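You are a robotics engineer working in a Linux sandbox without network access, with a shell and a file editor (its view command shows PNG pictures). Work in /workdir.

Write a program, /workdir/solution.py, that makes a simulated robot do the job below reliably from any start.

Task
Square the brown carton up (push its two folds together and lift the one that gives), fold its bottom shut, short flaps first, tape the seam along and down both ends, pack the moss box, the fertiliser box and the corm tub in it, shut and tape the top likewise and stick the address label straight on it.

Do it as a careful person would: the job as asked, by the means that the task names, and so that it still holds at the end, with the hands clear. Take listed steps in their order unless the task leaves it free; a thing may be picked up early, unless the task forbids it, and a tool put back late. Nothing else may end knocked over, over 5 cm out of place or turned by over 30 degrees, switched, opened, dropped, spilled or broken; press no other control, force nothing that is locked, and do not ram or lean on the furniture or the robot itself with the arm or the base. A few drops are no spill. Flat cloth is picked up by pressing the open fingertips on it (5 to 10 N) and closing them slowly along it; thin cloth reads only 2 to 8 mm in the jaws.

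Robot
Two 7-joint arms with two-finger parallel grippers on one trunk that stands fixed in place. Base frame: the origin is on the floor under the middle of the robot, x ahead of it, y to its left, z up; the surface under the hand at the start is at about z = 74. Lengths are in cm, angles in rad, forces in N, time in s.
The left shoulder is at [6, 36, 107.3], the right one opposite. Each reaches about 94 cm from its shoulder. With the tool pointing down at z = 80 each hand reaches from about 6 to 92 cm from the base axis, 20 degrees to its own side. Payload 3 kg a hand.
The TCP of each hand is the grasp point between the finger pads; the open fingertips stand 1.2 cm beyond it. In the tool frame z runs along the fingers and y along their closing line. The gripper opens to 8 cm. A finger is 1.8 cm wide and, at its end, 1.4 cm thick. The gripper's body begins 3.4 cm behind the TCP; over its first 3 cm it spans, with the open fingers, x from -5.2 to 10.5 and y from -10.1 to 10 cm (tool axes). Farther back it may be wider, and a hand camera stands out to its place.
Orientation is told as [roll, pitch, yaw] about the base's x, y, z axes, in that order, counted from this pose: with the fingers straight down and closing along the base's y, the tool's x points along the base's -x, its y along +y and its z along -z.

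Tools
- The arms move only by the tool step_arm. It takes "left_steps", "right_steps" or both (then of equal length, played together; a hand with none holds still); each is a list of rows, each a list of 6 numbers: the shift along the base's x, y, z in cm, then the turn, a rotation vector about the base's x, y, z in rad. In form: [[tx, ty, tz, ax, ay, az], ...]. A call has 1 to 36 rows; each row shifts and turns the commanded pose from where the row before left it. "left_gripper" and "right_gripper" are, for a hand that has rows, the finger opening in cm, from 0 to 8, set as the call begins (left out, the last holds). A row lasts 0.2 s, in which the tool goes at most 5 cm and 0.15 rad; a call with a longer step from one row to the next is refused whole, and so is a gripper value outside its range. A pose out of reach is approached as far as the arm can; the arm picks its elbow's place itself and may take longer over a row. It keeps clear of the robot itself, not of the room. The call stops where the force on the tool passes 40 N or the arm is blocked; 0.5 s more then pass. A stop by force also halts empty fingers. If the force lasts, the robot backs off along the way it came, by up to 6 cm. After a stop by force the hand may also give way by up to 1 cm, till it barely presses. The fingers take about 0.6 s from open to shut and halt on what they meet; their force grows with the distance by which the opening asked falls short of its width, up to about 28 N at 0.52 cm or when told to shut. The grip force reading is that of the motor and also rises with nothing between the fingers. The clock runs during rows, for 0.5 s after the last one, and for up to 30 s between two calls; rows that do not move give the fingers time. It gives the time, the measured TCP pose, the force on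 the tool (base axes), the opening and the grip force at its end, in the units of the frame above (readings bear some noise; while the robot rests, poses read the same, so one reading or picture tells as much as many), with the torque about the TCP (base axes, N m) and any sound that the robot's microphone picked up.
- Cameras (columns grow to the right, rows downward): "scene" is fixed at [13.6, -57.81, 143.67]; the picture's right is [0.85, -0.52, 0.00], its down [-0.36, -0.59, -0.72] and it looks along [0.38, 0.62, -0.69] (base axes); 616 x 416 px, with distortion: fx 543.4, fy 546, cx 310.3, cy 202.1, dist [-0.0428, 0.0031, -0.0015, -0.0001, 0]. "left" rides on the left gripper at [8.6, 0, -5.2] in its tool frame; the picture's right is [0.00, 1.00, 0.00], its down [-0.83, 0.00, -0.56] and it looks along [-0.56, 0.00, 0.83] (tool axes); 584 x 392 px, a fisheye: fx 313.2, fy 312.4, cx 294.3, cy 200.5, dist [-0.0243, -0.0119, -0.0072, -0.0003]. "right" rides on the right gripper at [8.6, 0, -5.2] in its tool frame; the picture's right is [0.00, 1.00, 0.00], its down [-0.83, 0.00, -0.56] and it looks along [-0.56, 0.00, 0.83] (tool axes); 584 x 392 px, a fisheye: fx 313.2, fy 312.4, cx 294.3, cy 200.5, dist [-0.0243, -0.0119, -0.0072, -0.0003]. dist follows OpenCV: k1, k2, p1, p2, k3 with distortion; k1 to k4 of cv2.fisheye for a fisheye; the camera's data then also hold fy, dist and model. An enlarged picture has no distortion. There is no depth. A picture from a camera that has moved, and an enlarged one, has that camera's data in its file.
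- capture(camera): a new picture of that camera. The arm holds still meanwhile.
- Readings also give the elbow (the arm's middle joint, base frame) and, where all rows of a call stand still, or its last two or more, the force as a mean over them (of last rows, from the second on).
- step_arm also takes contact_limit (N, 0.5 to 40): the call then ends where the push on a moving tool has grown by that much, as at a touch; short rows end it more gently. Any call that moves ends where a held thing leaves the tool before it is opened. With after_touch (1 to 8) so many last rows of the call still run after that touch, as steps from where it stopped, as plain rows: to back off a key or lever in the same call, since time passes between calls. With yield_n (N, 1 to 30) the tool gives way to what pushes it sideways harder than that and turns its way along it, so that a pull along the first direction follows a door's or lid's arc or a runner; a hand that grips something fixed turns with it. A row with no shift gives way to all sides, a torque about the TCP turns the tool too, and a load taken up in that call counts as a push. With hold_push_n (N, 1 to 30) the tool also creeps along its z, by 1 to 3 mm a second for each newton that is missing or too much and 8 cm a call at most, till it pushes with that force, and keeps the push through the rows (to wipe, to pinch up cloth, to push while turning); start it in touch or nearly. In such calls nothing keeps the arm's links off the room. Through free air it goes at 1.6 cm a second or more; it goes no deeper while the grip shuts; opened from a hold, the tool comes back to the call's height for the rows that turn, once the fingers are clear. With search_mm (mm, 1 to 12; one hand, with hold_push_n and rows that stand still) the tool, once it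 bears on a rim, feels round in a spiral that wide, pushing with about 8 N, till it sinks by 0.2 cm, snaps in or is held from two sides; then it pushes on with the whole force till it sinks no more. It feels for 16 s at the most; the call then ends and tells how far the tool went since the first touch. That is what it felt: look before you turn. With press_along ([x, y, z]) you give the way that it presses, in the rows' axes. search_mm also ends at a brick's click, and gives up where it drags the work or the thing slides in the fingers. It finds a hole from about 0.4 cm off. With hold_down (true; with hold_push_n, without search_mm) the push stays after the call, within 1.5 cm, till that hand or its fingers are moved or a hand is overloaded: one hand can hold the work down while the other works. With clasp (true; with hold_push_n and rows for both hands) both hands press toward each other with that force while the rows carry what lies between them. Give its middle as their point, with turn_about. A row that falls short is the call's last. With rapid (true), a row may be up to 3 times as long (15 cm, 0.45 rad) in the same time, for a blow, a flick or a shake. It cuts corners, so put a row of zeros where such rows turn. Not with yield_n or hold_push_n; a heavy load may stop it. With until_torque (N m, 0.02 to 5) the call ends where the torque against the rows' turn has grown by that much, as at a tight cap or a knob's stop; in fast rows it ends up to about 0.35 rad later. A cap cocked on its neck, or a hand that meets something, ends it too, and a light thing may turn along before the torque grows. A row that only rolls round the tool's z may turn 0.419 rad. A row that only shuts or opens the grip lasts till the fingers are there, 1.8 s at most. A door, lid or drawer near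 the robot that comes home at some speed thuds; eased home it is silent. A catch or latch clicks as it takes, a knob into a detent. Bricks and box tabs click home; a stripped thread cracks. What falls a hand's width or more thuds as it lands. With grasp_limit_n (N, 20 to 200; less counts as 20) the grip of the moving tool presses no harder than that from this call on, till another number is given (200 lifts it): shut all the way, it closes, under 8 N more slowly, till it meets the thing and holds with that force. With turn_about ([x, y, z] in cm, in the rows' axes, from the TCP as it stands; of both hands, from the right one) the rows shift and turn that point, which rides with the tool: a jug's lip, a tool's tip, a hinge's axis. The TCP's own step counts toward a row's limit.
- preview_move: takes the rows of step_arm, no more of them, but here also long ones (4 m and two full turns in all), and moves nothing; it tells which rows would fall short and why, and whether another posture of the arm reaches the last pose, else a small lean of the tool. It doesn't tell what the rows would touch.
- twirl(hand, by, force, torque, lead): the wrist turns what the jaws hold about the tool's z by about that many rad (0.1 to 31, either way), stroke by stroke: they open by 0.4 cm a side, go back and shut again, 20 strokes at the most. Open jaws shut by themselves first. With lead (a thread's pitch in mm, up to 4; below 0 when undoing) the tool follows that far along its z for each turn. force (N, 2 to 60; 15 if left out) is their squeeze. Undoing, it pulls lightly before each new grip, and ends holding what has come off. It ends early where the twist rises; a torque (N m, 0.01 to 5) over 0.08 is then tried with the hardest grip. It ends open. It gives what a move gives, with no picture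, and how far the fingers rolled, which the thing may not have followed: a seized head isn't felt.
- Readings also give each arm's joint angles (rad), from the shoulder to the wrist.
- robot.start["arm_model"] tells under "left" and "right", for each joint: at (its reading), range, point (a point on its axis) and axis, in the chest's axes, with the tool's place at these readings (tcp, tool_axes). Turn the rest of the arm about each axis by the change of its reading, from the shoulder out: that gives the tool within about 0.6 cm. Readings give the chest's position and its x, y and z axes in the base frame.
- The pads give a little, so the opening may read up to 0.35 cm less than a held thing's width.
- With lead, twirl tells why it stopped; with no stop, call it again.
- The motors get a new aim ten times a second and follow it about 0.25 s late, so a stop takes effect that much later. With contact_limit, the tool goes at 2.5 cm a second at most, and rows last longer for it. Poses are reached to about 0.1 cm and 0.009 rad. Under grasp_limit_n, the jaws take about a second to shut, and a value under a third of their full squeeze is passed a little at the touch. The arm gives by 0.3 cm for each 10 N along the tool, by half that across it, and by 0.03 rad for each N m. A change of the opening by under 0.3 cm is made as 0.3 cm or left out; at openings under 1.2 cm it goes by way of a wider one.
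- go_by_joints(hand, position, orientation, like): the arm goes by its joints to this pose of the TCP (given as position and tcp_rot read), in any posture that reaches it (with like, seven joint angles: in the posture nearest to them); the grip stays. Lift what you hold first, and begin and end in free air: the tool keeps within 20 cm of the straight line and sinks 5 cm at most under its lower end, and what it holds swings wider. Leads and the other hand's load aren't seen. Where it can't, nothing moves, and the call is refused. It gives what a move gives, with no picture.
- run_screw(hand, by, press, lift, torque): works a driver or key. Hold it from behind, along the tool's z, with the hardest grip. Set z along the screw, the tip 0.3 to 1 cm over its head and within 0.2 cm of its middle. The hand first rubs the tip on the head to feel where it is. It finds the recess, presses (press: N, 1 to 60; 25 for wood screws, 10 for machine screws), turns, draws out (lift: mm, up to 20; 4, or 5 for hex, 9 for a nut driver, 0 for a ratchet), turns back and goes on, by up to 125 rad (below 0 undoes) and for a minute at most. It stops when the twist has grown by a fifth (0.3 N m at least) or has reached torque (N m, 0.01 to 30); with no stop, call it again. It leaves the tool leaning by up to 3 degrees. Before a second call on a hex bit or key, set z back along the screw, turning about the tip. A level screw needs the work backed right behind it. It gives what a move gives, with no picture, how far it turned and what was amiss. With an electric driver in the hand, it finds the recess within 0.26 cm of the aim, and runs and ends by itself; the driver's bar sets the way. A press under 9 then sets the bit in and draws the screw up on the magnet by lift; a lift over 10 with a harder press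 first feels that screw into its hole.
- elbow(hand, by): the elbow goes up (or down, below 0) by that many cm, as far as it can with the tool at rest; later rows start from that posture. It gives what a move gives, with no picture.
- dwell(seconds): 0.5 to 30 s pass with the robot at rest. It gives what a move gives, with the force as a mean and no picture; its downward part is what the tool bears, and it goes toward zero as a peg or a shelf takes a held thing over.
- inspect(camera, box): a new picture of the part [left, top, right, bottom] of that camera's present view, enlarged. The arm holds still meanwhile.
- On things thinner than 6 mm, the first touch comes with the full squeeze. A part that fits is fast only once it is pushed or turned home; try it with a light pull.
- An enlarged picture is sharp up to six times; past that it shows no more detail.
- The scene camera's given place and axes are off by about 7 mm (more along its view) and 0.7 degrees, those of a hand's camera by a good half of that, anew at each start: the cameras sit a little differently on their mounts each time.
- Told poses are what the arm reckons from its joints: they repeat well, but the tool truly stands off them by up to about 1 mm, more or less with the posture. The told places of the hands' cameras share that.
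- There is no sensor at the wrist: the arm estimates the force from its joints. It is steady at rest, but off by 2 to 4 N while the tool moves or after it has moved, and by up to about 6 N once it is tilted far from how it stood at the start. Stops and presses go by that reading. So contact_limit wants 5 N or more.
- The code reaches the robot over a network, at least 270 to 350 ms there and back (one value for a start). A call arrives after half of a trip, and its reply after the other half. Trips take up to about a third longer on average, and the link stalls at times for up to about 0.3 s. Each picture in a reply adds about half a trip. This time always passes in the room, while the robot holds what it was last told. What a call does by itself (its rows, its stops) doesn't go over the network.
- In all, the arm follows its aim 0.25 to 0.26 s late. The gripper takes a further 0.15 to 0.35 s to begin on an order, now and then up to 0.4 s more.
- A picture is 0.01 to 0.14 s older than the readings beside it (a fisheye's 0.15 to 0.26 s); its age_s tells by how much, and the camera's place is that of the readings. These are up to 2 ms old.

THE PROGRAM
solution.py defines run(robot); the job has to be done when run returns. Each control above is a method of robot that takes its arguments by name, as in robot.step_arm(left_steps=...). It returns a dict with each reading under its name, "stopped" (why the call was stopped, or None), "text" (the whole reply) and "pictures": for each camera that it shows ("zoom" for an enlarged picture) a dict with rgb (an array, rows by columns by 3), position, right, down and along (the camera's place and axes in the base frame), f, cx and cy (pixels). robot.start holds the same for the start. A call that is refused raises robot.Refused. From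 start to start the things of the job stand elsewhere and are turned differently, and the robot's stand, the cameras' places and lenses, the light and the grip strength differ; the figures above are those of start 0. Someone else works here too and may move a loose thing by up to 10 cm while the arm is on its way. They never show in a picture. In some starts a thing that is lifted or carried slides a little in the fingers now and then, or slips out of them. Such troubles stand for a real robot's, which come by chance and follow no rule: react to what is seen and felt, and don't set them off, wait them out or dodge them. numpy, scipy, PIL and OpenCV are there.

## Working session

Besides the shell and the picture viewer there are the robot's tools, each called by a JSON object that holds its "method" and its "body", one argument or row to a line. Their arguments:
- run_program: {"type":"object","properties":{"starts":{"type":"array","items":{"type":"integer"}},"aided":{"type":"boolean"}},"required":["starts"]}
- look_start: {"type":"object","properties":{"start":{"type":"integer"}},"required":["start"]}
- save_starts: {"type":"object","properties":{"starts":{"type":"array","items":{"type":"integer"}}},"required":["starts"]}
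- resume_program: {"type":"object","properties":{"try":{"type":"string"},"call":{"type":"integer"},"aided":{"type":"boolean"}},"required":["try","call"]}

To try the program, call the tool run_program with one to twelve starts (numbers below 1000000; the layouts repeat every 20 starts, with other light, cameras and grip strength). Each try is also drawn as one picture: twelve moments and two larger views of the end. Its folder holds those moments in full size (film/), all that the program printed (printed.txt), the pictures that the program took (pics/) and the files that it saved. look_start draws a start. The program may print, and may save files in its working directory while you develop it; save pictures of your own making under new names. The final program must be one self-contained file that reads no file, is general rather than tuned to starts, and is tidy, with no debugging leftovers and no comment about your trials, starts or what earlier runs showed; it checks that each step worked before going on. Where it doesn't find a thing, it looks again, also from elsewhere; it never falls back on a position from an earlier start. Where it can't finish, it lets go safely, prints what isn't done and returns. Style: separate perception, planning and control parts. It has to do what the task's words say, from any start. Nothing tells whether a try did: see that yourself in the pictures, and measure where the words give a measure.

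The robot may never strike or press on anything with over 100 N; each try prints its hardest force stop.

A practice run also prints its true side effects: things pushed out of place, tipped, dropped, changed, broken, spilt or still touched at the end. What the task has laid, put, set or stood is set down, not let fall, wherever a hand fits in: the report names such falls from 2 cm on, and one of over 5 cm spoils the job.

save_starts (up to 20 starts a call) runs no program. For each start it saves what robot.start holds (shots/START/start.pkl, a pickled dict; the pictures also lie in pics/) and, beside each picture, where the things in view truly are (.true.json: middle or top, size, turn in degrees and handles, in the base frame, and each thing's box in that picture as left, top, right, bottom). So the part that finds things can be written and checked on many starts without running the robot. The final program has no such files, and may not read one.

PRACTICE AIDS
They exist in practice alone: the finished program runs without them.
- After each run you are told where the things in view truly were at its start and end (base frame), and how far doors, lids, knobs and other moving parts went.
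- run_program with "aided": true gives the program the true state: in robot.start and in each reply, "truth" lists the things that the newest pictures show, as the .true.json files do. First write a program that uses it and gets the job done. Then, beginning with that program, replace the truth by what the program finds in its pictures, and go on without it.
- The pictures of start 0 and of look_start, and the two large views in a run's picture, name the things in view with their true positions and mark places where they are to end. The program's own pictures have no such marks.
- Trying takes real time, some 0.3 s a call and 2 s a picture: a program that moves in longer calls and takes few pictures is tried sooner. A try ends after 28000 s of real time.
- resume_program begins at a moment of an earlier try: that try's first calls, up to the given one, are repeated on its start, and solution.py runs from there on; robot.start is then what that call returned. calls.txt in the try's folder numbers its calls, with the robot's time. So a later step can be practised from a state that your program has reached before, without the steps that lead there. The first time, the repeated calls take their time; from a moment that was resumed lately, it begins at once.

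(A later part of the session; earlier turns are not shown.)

```bash
cd /workdir && cat src/44_job.py
```

```text
# ======================================================================================
# Control: the job
# ======================================================================================

UNKNOWN_BENCH = [upright_box(60, -10, 0, 80, 200, 17), upright_box(98, -10, 0, 50, 200, 27)]


class Job:
    """The steps of the job. Each looks before it acts, checks its result and raises Trouble if that is wrong."""

    def __init__(self, robot):
        self.hands = Hands(robot)
        self.planner = self.hands.planner
        self.eyes = Eyes(self.hands)
        self.world = None
        self.places = {}
        self.surveys = 0
        self.views = []
        self.states = []
        self.held = self.lost = self.gun_home = None
        self.gun_longer = 0.0

    def note(self, **changes):
        self.world = replace(self.world, **changes)
        self.planner.boxes = self.world.boxes()

    def travel(self, hand, posture, *poses):
        self.hands.travel(hand, list(poses), POSTURE[posture])

    def travel_both(self, postures, *pairs):
        for k, hand in enumerate(HANDS):
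            self.travel(hand, postures[k], *[pair[k] for pair in pairs])

    def park(self, *hands):
        for hand in hands:
            self.hands.park(hand, self.world.carton.y)

    # ---------------------------------------------------------------------------- looking

    def survey(self):
        self.planner.boxes = UNKNOWN_BENCH
        offset = 4 * self.surveys * heading(140 * self.surveys)
        self.surveys += 1
        self.world = find_world(self.eyes.survey(offset))
        self.note()

    def views_round(self, target, facing, azimuths, elevation=58, distance=38):
        """Views of the target by both hands, from so many degrees to either side of the way it is faced."""
        views = []
        self.park("right")
        for hand, sign in (("left", -1), ("right", 1)):
            views += self.eyes.look(hand, *[viewpoint(target, facing + sign * azimuth, elevation, distance)
                                            for azimuth in azimuths])
            self.park(hand)
        for view in views:
            view.hide([box.widened() for box in self.world.gun.boxes()])
        return views

    def look_at_flat(self):
        flat = self.world.carton
        for azimuths, distance in (((35,), 42), ((10, 70), 48)):
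            views = self.views_round(flat.at(0, 0, TABLE), 0, azimuths, 62, distance)
            seen = fit_outline(views, "card", [flat], 28) or find_flat_carton(views)
            if seen:
                self.note(carton=seen)
                return seen
        raise Trouble("the flat carton was not found")

    def look_at_carton(self, *guesses):
        """Finds the carton in one of the guessed states; till then the hands keep clear of the first."""
        self.note(carton=guesses[0])
        for azimuths, distance in (((95, 35), 38), ((70, 10), 45)):
            self.views = self.views_round(guesses[0].middle, guesses[0].yaw + 90, azimuths, distance=distance)
            seen = find_carton(self.views, guesses)
            if seen:
                self.note(carton=seen)
                return seen
        raise Trouble("the carton was not found as it should be")

    # ---------------------------------------------------------------------------- the goods

    def look_for_article(self, last):
        """Looks where the article was, then ever farther round that place."""
        for offset, azimuth in ((0 * X, -20), (-8 * X + 8 * Y, 20), (8 * X - 8 * Y, -40), (-10 * X - 10 * Y, 0)):
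            views = self.eyes.look("left", viewpoint(last.at(0, 0, TABLE) + offset, azimuth, 62, 40))
            seen = views and find_article(views, last.name, any_way=True, near=last.values(), within=25.0)
            if seen:
                self.note(goods={**self.world.goods, last.name: seen})
                return
        raise Trouble("the %s was not found" % last.name)

    def take(self, name):
        """Picks an article up with the left hand; gives it and the grip."""
        hands = self.hands
        self.park("right")
        for _ in range(4):
            article = self.world.goods[name]
            grip, _ = choose_grip(article, self.world.boxes(without=article))
            self.travel("left", "overhead", backed(grip.pose, 9), grip.pose)
            seen = fit_outline(self.eyes.look("left"), GOODS[name][0], [article], 9)
            if seen is None:
                self.look_for_article(article)
                continue
            self.note(goods={**self.world.goods, name: seen})
            if seen.near(article, 1.0, 8):
                break
        else:
            raise Trouble("the %s does not stay where it is seen" % name)
        turn = yawed(seen.yaw - article.yaw)
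        grip.pose = seen.at(0, 0, 0) + turn @ (grip.pose[0] - article.at(0, 0, 0)), turn @ grip.pose[1]
        hands.go("left", backed(grip.pose, 3), step=2, grip=grip.opening)
        if hands.go("left", grip.pose, step=0.5, contact_limit=9):
            raise Trouble("the fingers landed on the %s" % name)
        hands.grip("left", 0, grasp_limit_n=20)
        if abs(hands.opening("left") - grip.width) > 0.6:
            raise Trouble("the %s is not in the jaws" % name)
        self.note(goods={key: thing for key, thing in self.world.goods.items() if key != name})
        self.held, self.planner.load["left"] = (seen, grip), grip.load(seen)
        hands.go("left", backed(grip.pose, 2), step=0.7)
        hands.go("left", backed(grip.pose, 9), step=2.5)
        return seen, grip

    def let_go_of(self, grip):
        if self.hands.opening("left") < grip.width - 0.6:
            raise Trouble("the load has left the jaws")
        self.hands.grip("left", min(8.0, grip.width + 1.2))
        self.held, self.planner.load["left"] = None, NO_LOAD

    def set_down(self, article, grip):
        """Puts the held article on the table as given."""
        boxes = self.world.boxes()
        pose = choose_grip(article, boxes, grip.width)[0].pose
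        self.travel("left", "overhead", backed(pose, 9), pose)
        self.hands.go("left", backed(pose, 1.5), step=2)
        self.hands.go("left", backed(pose, 0.05), step=0.3, contact_limit=8)
        self.let_go_of(grip)
        self.note(goods={**self.world.goods, article.name: article})
        self.hands.go("left", backed(pose, 9), step=2)

    def make_room(self, occupied):
        """Sets aside the goods that are in the way of the occupied balls."""
        for name, article in list(self.world.goods.items()):
            if gap_to_boxes(occupied, [article.boxes()[0].widened()]) < GOODS_GAP:
                spot = free_spot(self.planner, self.world, article, occupied)
                if spot is not article:
                    self.set_down(spot, self.take(name)[1])

    # ---------------------------------------------------------------------------- squaring

    def lay_out(self):
        """Chooses the places to work in and clears them."""
        self.planner.boxes = self.world.fixed_boxes()
        for stage in (BOTTOM, TURNING, TOP):
            self.places[stage] = choose_work_place(self.planner, self.world, stage, self.world.goods.values())
        track = choose_squaring_track(self.planner, self.world)
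        self.places[SQUARING] = FlatCarton(*track[-1])
        self.note()
        self.make_room(np.vstack([*at_places(DRAG_BALLS, track)] + [stage.occupied(place) for stage, place in self.places.items()]))

    def place_flat(self):
        goal = self.places[SQUARING]
        for _ in range(3):
            flat = self.look_at_flat()
            if flat.near(goal, 1.5, 5):
                return flat
            self.slide([FlatCarton(*place) for place in drag_track(self.world, goal.values())[0]])
        raise Trouble("the flat carton could not be slid into place")

    def still_there(self, flat):
        seen = fit_outline(self.eyes.look("left") + self.eyes.look("right"), "card", [flat], 28, whole=0.1)
        return seen is not None and seen.near(flat, 1.0, 4)

    def slide(self, track):
        hands = self.hands
        self.travel_both(("slide left", "slide right"), drag_pair(track[0], 9), drag_pair(track[0], 0), drag_pair(track[-1], 0))
        if not self.still_there(track[0]):
            return
        hands.both(drag_pair(track[0], 1.5), step=2, grip=5)
        hands.both(drag_pair(track[0], 0.6), step=0.3)
        unloaded = [hands.force(hand)[2] for hand in HANDS]
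        hands.both(drag_pair(track[0], -0.15), step=0.15)
        lifts = [np.clip((hands.force(hand)[2] - zero - 10) / 33, -0.3, 0.3) for hand, zero in zip(HANDS, unloaded)]
        pressed = [[shifted(pose, lift * Z) for pose, lift in zip(drag_pair(flat, -0.15), lifts)] for flat in track]
        hands.both(pressed[0], pressed[0], step=0.15)
        hands.both(*pressed[1:], step=1.0, turn=0.05)
        hands.both(drag_pair(track[-1], 9), step=2)
        self.note(carton=track[-1])

    def square(self):
        if isinstance(self.world.carton, FlatCarton):
            for _ in range(3):
                flat = self.place_flat()
                self.travel_both(("flat left", "flat right"), fold_pair(flat, 1, 9), fold_pair(flat, 1, 0.25),
                                 opening_pairs(flat, 33)[-1])
                if self.still_there(flat):
                    break
            self.states = [squared(flat), flat]
            self.open_out(flat)
        if abs(self.world.carton.skew) > 15:
            raise Trouble("the carton has sprung back")

    def open_out(self, flat):
        """Pushes the folds together, lifts the right one and swings the walls past square, since they spring back."""
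        hands = self.hands
        hands.both(fold_pair(flat, 1, 2), step=2, grip=3)
        hands.both(fold_pair(flat, 1, 0.25), fold_pair(flat, 0.2, 0.25), step=0.3)
        if not hands.go("right", fold_lift(flat, 30, 0.9), step=0.15, contact_limit=6):
            raise Trouble("the folds were not where they were seen")
        span = 30 + (hands.aim["right"][0] - fold_lift(flat, 30, 0.9)[0]) @ flat.along
        pairs = opening_pairs(flat, span)
        hands.both(pairs[0], step=0.2)
        hands.both(pairs[1], step=0.3)
        if (hands.force("right") - hands.force("left")) @ flat.along < 12:
            raise Trouble("the fingers slid off the fold")
        for pair in pairs[2:]:
            hands.both(pair, step=0.5, turn=0.06)
        self.note(carton=squared(flat))
        hands.go("right", wall_arc(flat, span, 79, 0.6), step=0.2)
        hands.go("left", *[shifted(pairs[-1][0], up * Z - back * flat.along) for back, up in ((1, 1), (5, 20), (14, 25))], step=2)
        hands.go("right", *[wall_arc(flat, span, *at) for at in ((90, 0.55), (100, 0.55), (110, 0.3), (120, 0), (128, -0.1))], step=1)
        hands.go("right", wall_arc(flat, span, 138, -0.15), step=0.15, contact_limit=8)
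        hands.go("right", *[wall_arc(flat, span, angle, -0.15) for angle in (130, 120, 110, 100, 90)], step=1)
        hands.go("right", *[shifted(hands.aim["right"], out * flat.along + up * Z) for out, up in ((1, 1), (3, 14))], step=1.5)
        self.look_at_carton(squared(flat))

    # ---------------------------------------------------------------------------- turning

    def stand(self, standing):
        """Takes the lying carton by a flap and stands it up as given."""
        hands, lying = self.hands, self.world.carton
        if lying.stance != "lying":
            return
        self.states = [standing, replace(standing, x=lying.x, y=lying.y), lying]
        goal = replace(standing, yaw=standing.yaw - lying.skew)
        grip = stand_pose(lying, goal, 0)
        turning = [stand_pose(lying, goal, k / 9, min(3, k)) for k in range(1, 10)]
        self.travel("left", "stand up", shifted(backed(grip, 6), 8 * Z), grip, *turning[2::3])
        hands.go("left", backed(grip, 6), backed(grip, 3), step=2, grip=3)
        if hands.go("left", grip, step=0.5, contact_limit=9):
            raise Trouble("the fingers met the flap's edge")
        hands.grip("left", 0, grasp_limit_n=200)
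        hands.go("left", *turning, step=1.5, turn=0.08)
        hands.go("left", stand_pose(lying, goal, 1, 0.6), step=1)
        hands.go("left", stand_pose(lying, goal, 1, 0.05), step=0.2)
        hands.grip("left", 3)
        hands.go("left", backed(hands.aim["left"], 10), step=2)
        self.look_at_carton(standing)

    def stand_on_flaps(self):
        self.stand(self.places[BOTTOM])

    def lay_down(self):
        """Clasps the carton by its short walls and tips it away from the robot."""
        hands, standing = self.hands, self.world.carton
        if standing.stance == "lying":
            return
        lying = self.places[TURNING]
        self.states = [standing, lying, replace(lying, x=standing.x, y=standing.y)]

        def pair(part, half_width, lift=0.0):
            return clasp_pair(standing, lying, part, half_width, lift)

        self.travel_both(("clasp left", "clasp right"), pair(0, 13, 12), pair(0, 10), pair(0.5, 10), pair(1, 10))
        hands.both(pair(0, 12, 3), step=3, grip=5)
        hands.both(pair(0, 12), step=1)
        hands.both(pair(0, 11), step=1)
        hands.both(pair(0, 9.95), step=0.2)
        hands.both(pair(0, 9.95, 1.5), step=0.5)
        hands.both(*[pair(k / 9, 9.95, 1.5) for k in range(1, 10)], step=1.5, turn=0.1)
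        hands.both(pair(1, 9.95, 0.3), pair(1, 10.8, 0.3), step=0.3)
        hands.both(pair(1, 12, 0.3), pair(1, 12, 5), step=1)
        hands.both(pair(1, 14, 18), step=3)
        self.look_at_carton(lying)

    def stand_upright(self):
        self.stand(replace(self.places[TOP], flaps=(OPEN, SHUT)))

    # ---------------------------------------------------------------------------- packing

    def spread_flaps(self):
        """Bends the long flaps outwards, so that the hand can reach down into the carton."""
        hands, carton = self.hands, self.world.carton
        self.travel_both(("spread left", "far side"), *[spread_pair(carton, *at) for at in ((22, 10), (22,), (-100,))])
        hands.both(spread_pair(carton, 22, 4), step=2, grip=5)
        hands.both(spread_pair(carton, 22), step=1)
        hands.both(*[spread_pair(carton, angle) for angle in range(0, -101, -20)], step=0.5)
        hands.wait(5)
        hands.both(*[spread_pair(carton, *at) for at in ((-70,), (-40,), (-30, 3))], step=1)
        hands.both(spread_pair(carton, -30, 12), step=3)
        spread = carton.with_flaps(*carton.flaps[0][:2], -57, -57)
        if max(self.look_at_carton(spread, carton).flaps[0][2:]) > -35:
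            raise Trouble("the long flaps do not stay spread")

    def is_packed(self, name):
        """Whether the article's colour shows inside the carton, from over its own half or the other one."""
        carton, (along, floor) = self.world.carton, PACKING[name]
        inside = patch(carton.at(0, 0, floor + 3), 9 * carton.along, 5.5 * carton.side)
        for half, posture in sorted(((3, "pack, camera left"), (-3, "pack, camera right")), key=lambda way: -way[0] * along):
< truncated lines 299-344 >

    def hold_short_flaps(self):
        """The right hand keeps the short flaps flat. The empty carton tips easily, so it is held between their tips."""
        hands, carton = self.hands, self.world.carton
        if carton.stance == "upright":
            hands.go("right", short_flap_holder(carton, 5.5), step=2, grip=8)
            hands.go("right", short_flap_holder(carton, -0.3), step=0.4)
        else:
            hands.go("right", short_flap_holder(carton, 3), step=2, grip=2.8)
            hands.go("right", short_flap_holder(carton, -0.2), step=0.6)
            hands.grip("right", 4.6)
            hands.go("right", short_flap_holder(carton, -1.4), step=0.3)

    def fold_long_flaps(self):
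        """Folds both long flaps over the short ones and creases them, so that they stay half shut."""
        hands, carton = self.hands, self.world.carton
        if min(carton.flaps[0][2:]) > 36:
            return
        self.states = [carton, carton.with_flaps(90, 90, CREASED[2], carton.flaps[0][3]), carton.with_flaps(*CREASED)]
        near, far = [min(angle, 0) for angle in carton.flaps[0][2:]]
        start = near_flap_pose(carton, near - 16)
        near_way = [near_flap_pose(carton, angle) for angle in (near / 2, 0, 20, 45, 70, 94)]
        far_way = [far_flap_pose(carton, angle) for angle in (far, far * 2 / 3, far / 3, 0, 20, 45, 70, 97)]
        self.travel("left", "near side", shifted(backed(start, 4), 3 * Z), *near_way[1::2])
        self.travel("right", "far side", short_flap_holder(carton, 12), short_flap_holder(carton, 0), far_way[0])
        self.hold_short_flaps()
        hands.go("left", start, step=1.5, grip=5)
        hands.go("left", *near_way, step=0.5)
        hands.go("left", shifted(near_way[-1], -0.65 * Z), step=0.2)
        if carton.stance == "on flaps":
            hands.grip("right", 3)
        hands.go("right", short_flap_holder(carton, 3, 3.3), short_flap_holder(carton, 9, 4), step=1)
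        outside = shifted(far_way[0], 2 * carton.side)
        hands.go("right", shifted(outside, 7 * Z), step=2, grip=5)
        hands.go("right", outside, step=1)
        hands.go("right", *far_way, step=0.5)
        hands.wait(6)
        hands.both(*[(near_flap_pose(carton, angle), far_flap_pose(carton, angle)) for angle in (70, 45, 20)], step=0.7)
        hands.both((shifted(near_flap_pose(carton, -10), 7 * Z), shifted(far_flap_pose(carton, 0), 12 * Z)), step=1.5)
        if min(self.look_at_carton(carton.with_flaps(*CREASED), carton).flaps[0][2:]) < 36:
            raise Trouble("the long flaps have sprung back")

    # ---------------------------------------------------------------------------- taping

    def hold_shut(self, carton):
        """The left hand presses both long flaps down at once."""
        hands = self.hands
        self.travel("left", "hold shut", seam_holder(carton, 9), seam_holder(carton, 0))
        hands.go("left", seam_holder(carton, 5), step=1.5, grip=8)
        hands.go("left", seam_holder(carton, 0.6), step=0.3)
        hands.go("left", seam_holder(carton, -0.9), step=0.2)
        self.note(carton=carton.with_flaps(*SHUT))

    def take_gun(self):
        hands = self.hands
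        for turn, distance in ((30, 30), (-10, 38), (30, 30), (60, 44)):
            views = self.eyes.look("right", viewpoint(self.world.gun.at(-3, 0, 77), self.world.gun.yaw + turn, 65, distance))
            gun = views and find_gun(views, self.world.gun)
            if not gun:
                continue
            self.note(gun=gun)
            self.travel("right", "overhead", gun_grip(gun, 9), gun_grip(gun))
            seen = fit_outline(self.eyes.look("right"), "green", [gun], 20, whole=0.2)
            if seen and seen.near(gun, 0.8, 4):
                break
        else:
            raise Trouble("the tape gun was not found")
        hands.go("right", gun_grip(gun, 3), step=2, grip=4.5)
        if hands.go("right", gun_grip(gun), step=0.4, contact_limit=9):
            raise Trouble("the fingers landed on the tape gun")
        hands.grip("right", 0)
        if abs(hands.opening("right") - 2.2) > 0.4:
            raise Trouble("the tape gun is not in the jaws")
        self.gun_home = self.gun_home or gun
        self.note(gun=None)
        self.planner.load["right"] = GUN_BALLS
        hands.go("right", gun_grip(gun, 3), step=0.5)
        hands.go("right", gun_grip(gun, 9), step=2)

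    def put_gun_back(self):
        hands, gun = self.hands, self.gun_home
        self.travel("right", "overhead", gun_grip(gun, 9), gun_grip(gun))
        hands.go("right", gun_grip(gun, 1.5), step=2)
        hands.go("right", gun_grip(gun, -0.05), step=0.2, contact_limit=12)
        hands.grip("right", 4.5)
        self.planner.load["right"] = NO_LOAD
        self.note(gun=gun)
        hands.go("right", gun_grip(gun, 9), step=2)

    def roll(self, carton, stations, **options):
        self.hands.go("right", *tape_poses(carton, stations, self.gun_longer), **options)

    def anchor_tape(self, carton):
        """Rolls the gun up the left wall, pressing harder each time, till the tape is heard to come off the roll."""
        for deeper, lean in ((0, 10), (0.4, 10), (0.4, 15), (0.9, 6)):
            stations = [(along + deeper, height, lean) for along, height, _ in TAPE_UP]
            self.roll(carton, TAPE_START[2:], step=1)
            self.hands.sounds.clear()
            self.roll(carton, stations, step=0.3)
            if "rip" in self.hands.sounds:
                return
            self.roll(carton, [(TAPE_START[2][0], *stations[-1][1:])], step=1)
        self.roll(carton, TAPE_START[::-1], step=2)
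        raise Trouble("the tape does not stick to the carton")

    def start_tape(self, carton):
        """Sticks the tape to the left wall and draws it onto the top, where the roller's push is set by feel."""
        self.gun_longer = 0.0
        self.travel("right", "tape", *tape_poses(carton, TAPE_START + TAPE_ALONG[:1]))
        self.roll(carton, TAPE_START[1:2], step=2)
        unloaded = self.hands.force("right")[2]
        self.anchor_tape(carton)
        self.roll(carton, TAPE_CORNER, step=0.3)
        for _ in range(3):
            excess = self.hands.force("right")[2] - unloaded - 11
            if abs(excess) < 3.5:
                break
            self.gun_longer += excess / 25
            self.roll(carton, TAPE_CORNER[-1:], step=0.15)
        self.roll(carton, TAPE_ALONG[:1], step=0.3)

    def finish_tape(self, carton):
        """Rolls the gun down the right wall, pressing harder each time, till tape is heard to come off the roll."""
        for deeper in (0, 0.45, 0.9):
            self.roll(carton, TAPE_DOWN[:1], step=0.6)
            self.hands.sounds.clear()
            self.roll(carton, [(along - deeper, *rest) for along, *rest in TAPE_DOWN[1:]], step=0.3)
            if "rip" in self.hands.sounds:
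                return

    def end_tape(self, carton):
        """The left hand moves behind the gun, which rolls on along the seam and down the right wall and cuts."""
        hands = self.hands
        hands.go("left", seam_holder(carton, 2), step=0.6)
        hands.go("left", *holder_change(carton), step=2)
        self.roll(carton, TAPE_ALONG[1:], step=0.6)
        hands.go("left", end_holder(carton, 2), step=1.5)
        hands.go("left", end_holder(carton, -0.8), step=0.3)
        self.roll(carton, TAPE_OVER, step=0.3, turn=0.04)
        self.finish_tape(carton)
        hands.sounds.clear()
        for station in TAPE_CUT:
            self.roll(carton, [station], step=0.5, turn=0.04)
            if "snap" in hands.sounds:
                break
        self.roll(carton, TAPE_AWAY, step=0.6)
        hands.go("left", end_holder(carton, 2), end_holder(carton, 10, -6), step=1.5)
        if "snap" not in hands.sounds:
            print("The tape was not heard to be cut.")

    def tape(self):
        carton = self.world.carton
        if carton.flaps[0] == SHUT and not untaped_parts(carton, self.views):
            return
        self.states = [carton.with_flaps(*CREASED), carton.with_flaps(*SHUT)]
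        self.take_gun()
        self.travel("right", "overhead", (vec(52, carton.y - 36, 112), self.hands.aim["right"][1]))
        self.hold_shut(carton)
        self.start_tape(carton)
        self.end_tape(carton)
        self.park("left")
        self.put_gun_back()
        carton = self.look_at_carton(*self.states[::-1])
        bare = untaped_parts(carton, self.views) if min(carton.flaps[0]) > 80 else ["the seam"]
        if bare:
            raise Trouble("there is no tape on " + " and ".join(bare))

    # ---------------------------------------------------------------------------- the label

    def take_label(self):
        hands, label = self.hands, self.world.feeder.label()
        views = self.eyes.look("left", viewpoint(label.at(0, 0, label.z), label.yaw, 48, 22))
        label = find_label(views, label)
        if label is None:
            raise Trouble("the label was not found")
        grip = label_grip(label)
        self.travel("left", "take label", shifted(grip, 3 * Z - 6 * label.along), grip)
        hands.go("left", shifted(grip, -3 * label.along), step=1.5, grip=5)
        hands.go("left", grip, step=0.5)
        hands.grip("left", 0, grasp_limit_n=200)
        hands.go("left", shifted(grip, 1.5 * (Z - label.along)), step=0.3)
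        hands.go("left", *[shifted(grip, up * Z - back * label.along) for back, up in ((4, 5), (8, 12))], step=0.8)
        self.planner.load["left"] = LABEL_BALLS

    def stick_label(self):
        hands, spot = self.hands, label_spot(self.world.carton)
        if self.planner.load["left"] is not LABEL_BALLS:
            self.take_label()
        self.travel("left", "lay label", label_lay(spot, 10), label_lay(spot))
        self.travel("right", "press label", label_press(spot, 9, 9), label_press(spot, 2.9, 0))
        hands.go("left", label_lay(spot, 3), step=1.5)
        hands.go("left", label_lay(spot, 0.1), step=0.25)
        hands.go("right", label_press(spot, 2.9, 2), step=1, grip=2.5)
        hands.go("right", label_press(spot, 2.9, -0.5), step=0.25)
        hands.grip("left", 1.5)
        self.planner.load["left"] = NO_LOAD
        hands.go("left", backed(label_lay(spot, 0.1), 3), step=0.3)
        hands.go("left", backed(label_lay(spot, 0.1), 18), step=2)
        hands.go("right", label_press(spot, 2.9, 2), step=0.7)
        for along in (0.0, -2.9):
            hands.go("right", label_press(spot, along, 1.5, 12), step=1.5)
            hands.go("right", label_press(spot, along, -0.45, 12), step=0.25)
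            hands.go("right", label_press(spot, along, 1.5, 12), step=0.7)
        hands.go("right", label_press(spot, 6, 14, 12), step=2)
        carton = self.look_at_carton(self.world.carton)
        label = find_label(self.views, label_spot(carton))
        if label is None:
            raise Trouble("the label is not seen on the carton")
        if abs(wrap(label.yaw - carton.yaw, 180)) > 8:
            print("The label is not straight.")

    # ---------------------------------------------------------------------------- after trouble

    def free_right_hand(self):
        if self.world and self.world.gun is None:
            if abs(self.hands.opening("right") - 2.2) < 0.6:
                self.put_gun_back()
            else:
                x, y, _ = self.hands.aim["right"][0]
                self.planner.load["right"] = NO_LOAD
                self.note(gun=replace(self.gun_home, x=x, y=y))

    def free_left_hand(self):
        if self.held:
            article, grip = self.held
            if self.hands.opening("left") > grip.width - 0.6:
                self.set_down(article, grip)
            else:
                x, y, _ = self.hands.aim["left"][0]
                self.lost, self.held, self.planner.load["left"] = replace(article, x=x, y=y), None, NO_LOAD

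    def get_clear(self):
        """Takes the hands off the work and puts down what they hold, as far as that goes."""
        for hand, free in (("right", self.free_right_hand), ("left", self.free_left_hand)):
            self.hands.aim[hand] = self.hands.pose(hand)
            with suppress(Trouble):
                if self.planner.load[hand] is NO_LOAD and self.hands.opening(hand) < 2.4:
                    self.hands.grip(hand, 3)
            self.hands.withdraw(hand)
            with suppress(Trouble):
                free()

    def take_stock(self):
        """Finds the carton in one of the states that the step may have left it in, and whatever was dropped."""
        self.free_right_hand()
        self.free_left_hand()
        if self.states and isinstance(self.states[0], Carton):
            self.look_at_carton(*self.states)
        if self.lost:
            packing = isinstance(self.world.carton, Carton)
            if not (packing and self.is_packed(self.lost.name)):
                self.look_for_article(self.lost)
            self.lost = None

    def attempt(self, name, step, tries=4):
        """Runs the step till it has worked; tells whether it has."""
        self.states = [self.world.carton] if self.world else []
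        for count in range(tries):
            try:
                if count:
                    self.take_stock()
                step()
                return True
            except Trouble as trouble:
                print("Trouble while trying to %s: %s." % (name, trouble))
                self.get_clear()
        return False

    def leave(self):
        """Ends with open hands that are clear of everything."""
        for hand in HANDS if self.world else ():
            with suppress(Trouble):
                self.park(hand)
                if self.planner.load[hand] is NO_LOAD:
                    self.hands.grip(hand, 8)

    def steps(self):
        return [("look the bench over", self.survey),
                ("make room", self.lay_out),
                ("square the carton", self.square),
                ("stand it bottom up", self.stand_on_flaps),
                ("fold the bottom's short flaps", self.fold_short_flaps),
                ("fold the bottom's long flaps", self.fold_long_flaps),
                ("tape the bottom", self.tape),
                ("lay the carton down", self.lay_down),
                ("stand it upright", self.stand_upright),
                ("spread the top's long flaps", self.spread_flaps),
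                *[("pack the " + name, partial(self.pack, name)) for name in GOODS],
                ("fold the top's short flaps", self.fold_short_flaps),
                ("fold the top's long flaps", self.fold_long_flaps),
                ("tape the top", self.tape),
                ("stick the label on", self.stick_label)]


def run(robot):
    job = Job(robot)
    steps = job.steps()
    while steps and job.attempt(*steps[0]):
        steps.pop(0)
    job.leave()
    print("Not done: %s." % "; ".join(name for name, _ in steps) if steps else "The job is done.")
```

```bash
cd /workdir && sed -n 294,348p src/44_job.py; cat src/34_layout.py | sed -n '/^GOODS_GAP/,$p' | head -5; grep -n "^def \|^class " src/34_layout.py src/32_strokes.py
```

```text
    def is_packed(self, name):
        """Whether the article's colour shows inside the carton, from over its own half or the other one."""
        carton, (along, floor) = self.world.carton, PACKING[name]
        inside = patch(carton.at(0, 0, floor + 3), 9 * carton.along, 5.5 * carton.side)
        for half, posture in sorted(((3, "pack, camera left"), (-3, "pack, camera right")), key=lambda way: -way[0] * along):
            self.travel("left", posture, pack_pose(carton, half, 100))
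            if coloured_share(self.eyes.look("left"), GOODS[name][0], inside) > 0.03:
                return True
        return False

    def pack(self, name):
        if name not in self.world.goods:
            return
        hands, carton = self.hands, self.world.carton
        along, floor = PACKING[name]
        article, grip = self.take(name)
        inward = -np.sign(along)
        low = max(79.9, floor + article.size[2] + TIP - GRIP_DEPTH + 0.1)
        self.travel("left", "pack, camera left" if along > 0 else "pack, camera right",
                    pack_pose(carton, along + inward, 100), pack_pose(carton, along, low))
        hands.go("left", pack_pose(carton, along + inward, 92), step=3)
        hands.go("left", pack_pose(carton, along + inward, low + 5), pack_pose(carton, along, low + 2.5), step=1)
        hands.go("left", pack_pose(carton, along, low), step=0.3, contact_limit=25)
        self.let_go_of(grip)
        hands.go("left", pack_pose(carton, along + inward / 2, 86), step=1)
        hands.go("left", pack_pose(carton, along + inward, 100), step=3)
        if not self.is_packed(name):
            self.lost = replace(article, x=carton.x, y=carton.y)
            raise Trouble("the %s is not seen in the carton" % name)

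    # ---------------------------------------------------------------------------- closing

    def fold_short_flaps(self):
        """Bends both short flaps well past flat, as far as the load allows, since they spring back."""
        hands, carton = self.hands, self.world.carton
        radius, limits, rest = (3.3, (121, 106), 60) if carton.stance == "upright" else (2.3, (150, 150), 80)

        def pair(angle):
            return short_flap_pair(carton, angle, radius, np.interp(angle, [0, 60, 150], [60, 50, 44]), limits)

        start = min(-25, *[angle - 20 for angle in carton.flaps[0][:2]])
        self.travel_both(("end left", "end right"), [shifted(backed(pose, 4), 8 * Z) for pose in pair(start)], pair(start), pair(120))
        hands.both(pair(start), step=2, grip=4)
        hands.both(*[pair(angle) for angle in (0, 20, 40, 60, 90, limits[1] - 25)], step=0.5)
        hands.both(pair(limits[0]), step=0.15)
        hands.wait(7)
        hands.both(pair(100), pair(rest - 5), [shifted(backed(pose, 4), 2 * Z) for pose in pair(rest - 5)], step=0.6)
        hands.both([shifted(backed(pose, 10), 10 * Z) for pose in pair(rest - 5)], step=3)
        folded = carton.with_flaps(rest, rest, *carton.flaps[0][2:])
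        if min(self.look_at_carton(folded, carton).flaps[0][:2]) < 40:
            raise Trouble("the short flaps have sprung back")

    def hold_short_flaps(self):
        """The right hand keeps the short flaps flat. The empty carton tips easily, so it is held between their tips."""
        hands, carton = self.hands, self.world.carton
GOODS_GAP, CROWDING = 0.5, 1.0
SQUARING = Stage(FlatCarton, squaring_strokes, slab_balls(FlatCarton.LENGTH, FlatCarton.WIDTH, TABLE + 0.6),
                 slab_balls(FlatCarton.LENGTH, 9, TABLE))
BOTTOM = Stage(lambda x, y, yaw: Carton(x, y, yaw, "on flaps"), bottom_strokes,
               slab_balls(21, 15, TABLE + 1), slab_balls(21, 15, TABLE))
src/34_layout.py:6:class Stroke:
src/34_layout.py:18:def paired(left, right, pairs):
src/34_layout.py:22:def squaring_strokes(flat):
src/34_layout.py:30:def closing_strokes(carton):
src/34_layout.py:40:def bottom_strokes(carton):
src/34_layout.py:45:def turning_strokes(lying):
src/34_layout.py:52:def filling_strokes(carton):
src/34_layout.py:62:def reach_merit(planner, groups):
src/34_layout.py:81:def at_places(balls, places):
src/34_layout.py:88:def gaps_at(balls, places, boxes):
src/34_layout.py:99:def slab_balls(length, width, z):
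src/34_layout.py:106:class Stage:
src/34_layout.py:142:def place_grid(world, yaws):
src/34_layout.py:149:def best_place(places, scores, correction, trials=40):
src/34_layout.py:160:def ease(gap):
src/34_layout.py:165:def choose_work_place(planner, world, stage, goods):
src/34_layout.py:178:def drag_track(world, goal):
src/34_layout.py:199:def choose_squaring_track(planner, world):
src/34_layout.py:216:class Grip:
src/34_layout.py:234:def grip_options(article):
src/34_layout.py:248:def choose_grip(article, boxes, width=None):
src/34_layout.py:261:def free_spot(planner, world, article, occupied):
src/32_strokes.py:32:def leaning(point, inward, tilt, edge=0.0, camera_up=True):
src/32_strokes.py:38:def inwards(thing):
src/32_strokes.py:43:def blend(first, second, part):
src/32_strokes.py:49:def drag_pair(flat, height):
src/32_strokes.py:55:def fold_stop(flat, along, tilt=4.0, height=0.25):
src/32_strokes.py:60:def fold_lift(flat, along, height):
src/32_strokes.py:65:def fold_pair(flat, gap, height):
src/32_strokes.py:70:def opening_pairs(flat, span):
src/32_strokes.py:78:def wall_arc(flat, span, angle, press=0.0):
src/32_strokes.py:83:def squared(flat):
src/32_strokes.py:87:def stand_pose(lying, standing, part, lift=0.0):
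src/32_strokes.py:97:def clasp_pair(standing, lying, part, half_width, lift=0.0):
src/32_strokes.py:109:def flap_pose(hinge, inward, angle, radius, tilt, camera_up=True):
src/32_strokes.py:120:def short_flap_pair(carton, angle, radius, tilt, limits=(180, 180)):
src/32_strokes.py:125:def short_flap_holder(carton, height, back=2.7):
src/32_strokes.py:130:def near_flap_pose(carton, angle, radius=3.9):
src/32_strokes.py:135:def far_flap_pose(carton, angle):
src/32_strokes.py:140:def spread_pair(carton, angle, lift=0.0):
src/32_strokes.py:150:def seam_point(carton, along, height, side=0.0):
src/32_strokes.py:154:def seam_holder(carton, height, along=5.0, side=0.0, turn=35.0):
src/32_strokes.py:159:def end_holder(carton, height, side=-4.4):
src/32_strokes.py:164:def holder_change(carton):
src/32_strokes.py:189:def gun_grip(gun, height=0.0):
src/32_strokes.py:193:def tape_poses(carton, stations, longer=0.0):
src/32_strokes.py:208:def pack_pose(carton, along, z):
src/32_strokes.py:216:def label_grip(label):
src/32_strokes.py:222:def label_spot(carton):
src/32_strokes.py:228:def label_lay(spot, height=0.0):
src/32_strokes.py:234:def label_press(spot, along, height, tilt=42.0):
```

```bash
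cd /workdir && cat dev/lib.py dev/ed.py; cat src/40_hands.py
```

```text
import pickle,sys,time,glob,os,json
for f in sorted(glob.glob('/workdir/src/*.py')): exec(compile(open(f).read(),f,'exec'))
np.set_printoptions(precision=2,suppress=True,linewidth=200)
def survey(s):
    shots,T=pickle.load(open(f'/workdir/runs/059_start{s}/survey.pkl','rb')); return [Shot(**x) for x in shots],T
SS=[0,1,2,8,13,14,17,19]
def tile(ims,cols,sc=1,out='/tmp/a.png'):
    ims=[cv2.resize(i if i.ndim==3 else np.dstack([i]*3),None,fx=sc,fy=sc,interpolation=cv2.INTER_AREA) for i in ims]
    h=max(i.shape[0] for i in ims); w=max(i.shape[1] for i in ims)
    ims=[np.pad(i,((0,h-i.shape[0]),(0,w-i.shape[1]),(0,0))) for i in ims]
    while len(ims)%cols: ims.append(ims[0]*0)
    cv2.imwrite(out,np.vstack([np.hstack(ims[i:i+cols]) for i in range(0,len(ims),cols)])[:,:,::-1])
def sviews(s):
    shots,T=survey(s)
    if not os.path.exists(f'/tmp/mm{s}.pkl'): pickle.dump(find_mounts(shots),open(f'/tmp/mm{s}.pkl','wb'))
    m=pickle.load(open(f'/tmp/mm{s}.pkl','rb')); tt={h:table_tints([x for x in shots if x.hand==h]) for h in HANDS}
    return [View(x,m[x.hand],tt[x.hand]) for x in shots],T
def err(th,c,yaw,per=180):
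    if th is None: return '      NONE      '
    d=vec(th.x,th.y,0)-c; e=heading(yaw); return '%5.2f %5.2f %4.1f'%(d@e,d@across(e),wrap(th.yaw-yaw,per))
def start(s): return pickle.load(open(f'/workdir/shots/{s}/start.pkl','rb'))
def why(P,hand,poses,seed,partner):
    arm=P.arms[hand]; q=vec(*seed)
    for pose in poses:
        q=arm.solve(pose,q)
        if q is None: print('   none'); return
        b=P.balls(hand,q)
        def am(a,c,o1=0,o2=0):
            d=np.linalg.norm(a[:,None,:3]-c[None,:,:3],axis=2)-a[:,None,3]-c[None,:,3]; i,j=np.unravel_index(d.argmin(),d.shape); return '%.1f(%d,%d)'%(d.min(),i+o1,j+o2)
        print('   ',q,'room %.2f'%arm.room(q),am(b[24:],b[:9],24),am(b[24:40],b[9:17],24,9),am(b[43:],b[9:19],43,9),am(b[12:],P.pedestals,12),'arms',am(b,partner) if partner is not None else '')
def whyg(P,g):
    partner=None
    for s in g:
        P.load[s.hand]=s.load; P.opening[s.hand]=5; print(s.posture)
        why(P,s.hand,s.poses,POSTURE[s.posture],partner)
        q,m=P.follow(s.hand,s.poses,vec(*POSTURE[s.posture]),partner)
        partner=None if q is None else P.balls(s.hand,q[0])
class Run:
    def __init__(s,name):
        s.d=d='/workdir/runs/'+name; D=pickle.load(open(d+'/data.pkl','rb')); s.fits=D['fits']; s.mounts,s.tables=D['eyes']; s.shots={x['n']:x for x in D['shots']}
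    def view(s,n):
        x=s.shots[n]; pic=dict(x['picture'],rgb=np.ascontiguousarray(cv2.imread(s.d+'/s%d.png'%n)[:,:,::-1]))
        sh=Shot(x['hand'],pic,x['tool'],x['opening'],x['partner']); sh.truth=x['truth']; return View(sh,s.mounts[sh.hand],s.tables[sh.hand])
def overlay(v,things=(),colour=None):
    im=v.shot.picture['rgb'].copy()
    if colour: im=np.dstack([((v.evidence(colour)+1)*127).astype(np.uint8)]*3)
    im[v.free==0]//=2
    for th,c in zip(things,((255,0,0),(0,255,0),(0,0,255))):
        for S in th.solids():
            S2=np.vstack([S]+[(S+x)/2 for x in S]); cv2.polylines(im,[cv2.convexHull(v.shot.pixels((S2-v.place)@v.axes).astype(np.int32))],True,c)
    return im
def true_carton(T,guess):
    g=lambda n:T.get('brown carton '+n); C=lambda x:vec(*x['centre']); e=None
    for n,s in (('front top flap',1),('front bottom flap',-1),('back top flap',-1),('back bottom flap',1)):
        if g(n): e=s*unit(g(n)['axis']); break
    if e is None or not(g('left wall') and g('right wall')): return None
    yaw=math.degrees(math.atan2(e[1],e[0])); m=(C(g('left wall'))+C(g('right wall')))/2
    up='bottom' if guess.stance=='on flaps' or (guess.stance=='lying' and guess.flaps[1]==OPEN) else 'top'; dn='top' if up=='bottom' else 'bottom'
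    names=('left','right','front','back') if up=='bottom' else ('left','right','back','front')
    fl=lambda end,k:tuple(g(a+' '+end+' flap')['now'] if g(a+' '+end+' flap') else guess.flaps[k][i] for i,a in enumerate(names))
    sk=(90-g('left wall')['now'])*(1 if up=='bottom' else -1)
    return Carton(m[0],m[1],guess.yaw+wrap(yaw-guess.yaw,180),guess.stance,(fl(up,0),fl(dn,1)),sk)
def carton_cases(runs):
    for name in runs:
        R=Run(name)
        for f in R.fits:
            if f['guesses'][0][0]=='Carton' and f['ns']:
                gs=[Carton(**g[1]) for g in f['guesses']]; vs=[R.view(n) for n in f['ns']]
                T={x['name']:x for v in vs for x in v.shot.truth}; t=true_carton(T,gs[0])
                if t:
                    if 'green tape gun' in T:
                        x=T['green tape gun']
                        for v in vs: v.hide([b.widened() for b in Gun(*x['centre'][:2],x['yaw']).boxes()])
                    yield name,f,vs,gs,t
def sub(p,a,b,n=1):
    p='/workdir/'+p; s=open(p).read(); assert s.count(a)>=1,(p,a); open(p,'w').write(s.replace(a,b) if n==0 else s.replace(a,b,n))
def between(p,a,b,new):
    p='/workdir/'+p; s=open(p).read(); i=s.index(a); j=s.index(b,i) if b else len(s); open(p,'w').write(s[:i]+new+s[j:])
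G,C,T,A,S,L,H,J=['src/%s.py'%n for n in '10_geometry 20_cameras 22_things 30_arms 32_strokes 34_layout 40_hands 44_job'.split()]
# ======================================================================================
# Control: the hands
# ======================================================================================

class Hands:
    """Moves the two arms and keeps their latest readings."""

    def __init__(self, robot):
        self.robot = robot
        self.reading = robot.start
        self.planner = Planner(robot.start)
        self.aim = {hand: self.pose(hand) for hand in HANDS}
        self.sounds = []

    def pose(self, hand):
        turn = Rotation.from_euler("xyz", self.reading[hand + "_tcp_rot"]).as_matrix()
        return vec(*self.reading[hand + "_position"]), turn @ TOOL_DOWN

    def joints(self, hand):
        return vec(*self.reading[hand + "_joint angles"])

    def force(self, hand):
        return vec(*self.reading[hand + "_ft_force"])

    def opening(self, hand):
        return self.reading[hand + "_opening"]

    def balls(self, hand):
        return self.planner.balls(hand, self.joints(hand))

    def _note(self, reply):
        self.reading = reply
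        for hand in HANDS:
            self.planner.opening[hand] = self.opening(hand)
        for line in reply["text"].splitlines():
            if line.startswith("heard:"):
                self.sounds += [word.strip() for word in line[len("heard:"):].split(",")]

    def wait(self, seconds):
        self._note(self.robot.dwell(seconds=seconds))

    def _rows(self, paths, step, turn):
        rows = {hand: [] for hand in paths}
        paths = {hand: [self.aim[hand]] + path for hand, path in paths.items()}
        for i in range(max(map(len, paths.values())) - 1):
            legs = {}
            for hand, path in paths.items():
                a, b = path[min(i, len(path) - 1)], path[min(i + 1, len(path) - 1)]
                legs[hand] = np.r_[b[0] - a[0], turn_between(a[1], b[1])]
            size = max(max(np.linalg.norm(leg[:3]) / step, np.linalg.norm(leg[3:]) / turn) for leg in legs.values())
            count = max(1, math.ceil(size - 1e-6))
            for hand, leg in legs.items():
                rows[hand] += [(leg / count).tolist()] * count
        return rows

    def move(self, paths, step=4.0, turn=0.13, grip=None, **options):
        """Plays {hand: poses} together; step (cm) and turn (rad) are the most for one row.

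        With a contact_limit it tells whether the hand touched something.
        """
        rows = self._rows(paths, step, turn)
        if grip is not None:
            options.update({hand + "_gripper": grip for hand in paths})
        for first in range(0, len(next(iter(rows.values()))), 36):
            steps = {hand + "_steps": rows[hand][first:first + 36] for hand in rows}
            self._note(self.robot.step_arm(**steps, **options))
            if self.reading["stopped"]:
                self.aim.update({hand: self.pose(hand) for hand in paths})
                if "contact_limit" in options:
                    return True
                raise Trouble("a move was stopped: " + self.reading["stopped"])
        for hand, path in paths.items():
            self.aim[hand], (position, axes) = path[-1], self.pose(hand)
            give = 1.2 + np.linalg.norm(self.force(hand)) / 15
            twist = np.linalg.norm(turn_between(axes, path[-1][1]))
            if np.linalg.norm(position - path[-1][0]) > give or twist > 0.1:
                self.aim[hand] = self.pose(hand)
                raise Trouble("the %s hand fell short of its aim" % hand)
        return False

    def go(self, hand, *poses, **options):
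        return self.move({hand: list(poses)}, **options)

    def both(self, *pairs, **options):
        """Plays (left pose, right pose) pairs."""
        return self.move({hand: [pair[k] for pair in pairs] for k, hand in enumerate(HANDS)}, **options)

    def grip(self, hand, opening, **options):
        self.go(hand, *[self.aim[hand]] * 6, grip=opening, **options)

    def travel(self, hand, poses, posture):
        """Goes round all obstacles to the first pose, in a posture that suits the poses after it too."""
        start = self.joints(hand)
        for q in self.planner.way(hand, start, poses, [vec(*posture), start], self.balls(other(hand))):
            self._swing(hand, q)
        if np.linalg.norm(self.aim[hand][0] - poses[0][0]) > 0.8:
            self.go(hand, poses[0])

    def park(self, hand, y):
        """Takes the hand up and to its own side of y; the right shoulder also turns out of the left wrist's way."""
        if hand == "left":
            pose, posture = (vec(38, y + 33, 112), TOOL_DOWN), POSTURE["overhead"]
        else:
            pose, posture = self.planner.arms[hand].pose(POSTURE["parked right"]), POSTURE["parked right"]
        if np.linalg.norm(self.aim[hand][0] - pose[0]) > 3:
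            self.travel(hand, [pose], posture)

    def withdraw(self, hand):
        """Gently takes the hand off whatever it touches and lifts it, as far as that goes."""
        for back, up in ((2.5, 1), (3, 6), (0, 10)):
            self.aim[hand] = self.pose(hand)
            if self.aim[hand][0][2] < 104:
                with suppress(Trouble):
                    self.go(hand, shifted(backed(self.aim[hand], back), up * Z), step=0.5, contact_limit=20)

    def _swing(self, hand, q):
        arm = self.planner.arms[hand]
        position, axes = arm.pose(q)
        angles = Rotation.from_matrix(axes @ TOOL_DOWN.T).as_euler("xyz")
        try:
            self._note(self.robot.go_by_joints(hand=hand, position=position.tolist(),
                                               orientation=angles.tolist(), like=q.tolist()))
        except self.robot.Refused:
            start = self.joints(hand)
            count = int(np.abs(q - start).max() / 0.12) + 2
            self.go(hand, *[arm.pose(between) for between in np.linspace(start, q, count)[1:]])
            return
        self.aim[hand] = self.pose(hand)
        if self.reading["stopped"]:
            raise Trouble("a move was stopped: " + self.reading["stopped"])

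    def shoot(self, hand):
        """A picture from the hand's camera, with what is needed to place it."""
        picture = self.robot.capture(camera=hand)["pictures"][hand]
        return Shot(hand, picture, self.pose(hand), self.opening(hand), self.balls(other(hand)))


class Eyes:
    """Takes the hand cameras to viewpoints and turns their pictures into views."""

    def __init__(self, hands):
        self.hands = hands
        self.mounts, self.tables = {}, {}

    def _shots(self, hand, viewpoints):
        shots = []
        for pose in viewpoints:
            try:
                self.hands.travel(hand, [pose], POSTURE["overhead"])
            except NoWay:
                continue
            shots.append(self.hands.shoot(hand))
        return shots

    def _view(self, shot):
        return View(shot, self.mounts[shot.hand], self.tables[shot.hand])

    def survey(self, offset):
        """Views of the whole bench, which also tell how the cameras sit and how they show the table."""
        viewpoints = {hand: [shifted(pose, offset) for pose in survey_viewpoints(hand)] for hand in HANDS}
        self.hands.travel("right", viewpoints["right"][-1:], POSTURE["overhead"])
        shots = {"left": self._shots("left", viewpoints["left"]), "right": self._shots("right", viewpoints["right"][::-1])}
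        if min(map(len, shots.values())) < 3:
            raise Trouble("the bench could not be looked over")
        self.mounts = find_mounts(shots["left"] + shots["right"])
        self.tables = {hand: table_tints(shots[hand]) for hand in HANDS}
        return [self._view(shot) for hand in HANDS for shot in shots[hand]]

    def look(self, hand, *viewpoints):
        """Views from those of the viewpoints that can be reached; without any, from where the hand is."""
        shots = self._shots(hand, viewpoints) if viewpoints else [self.hands.shoot(hand)]
        return [self._view(shot) for shot in shots]
```

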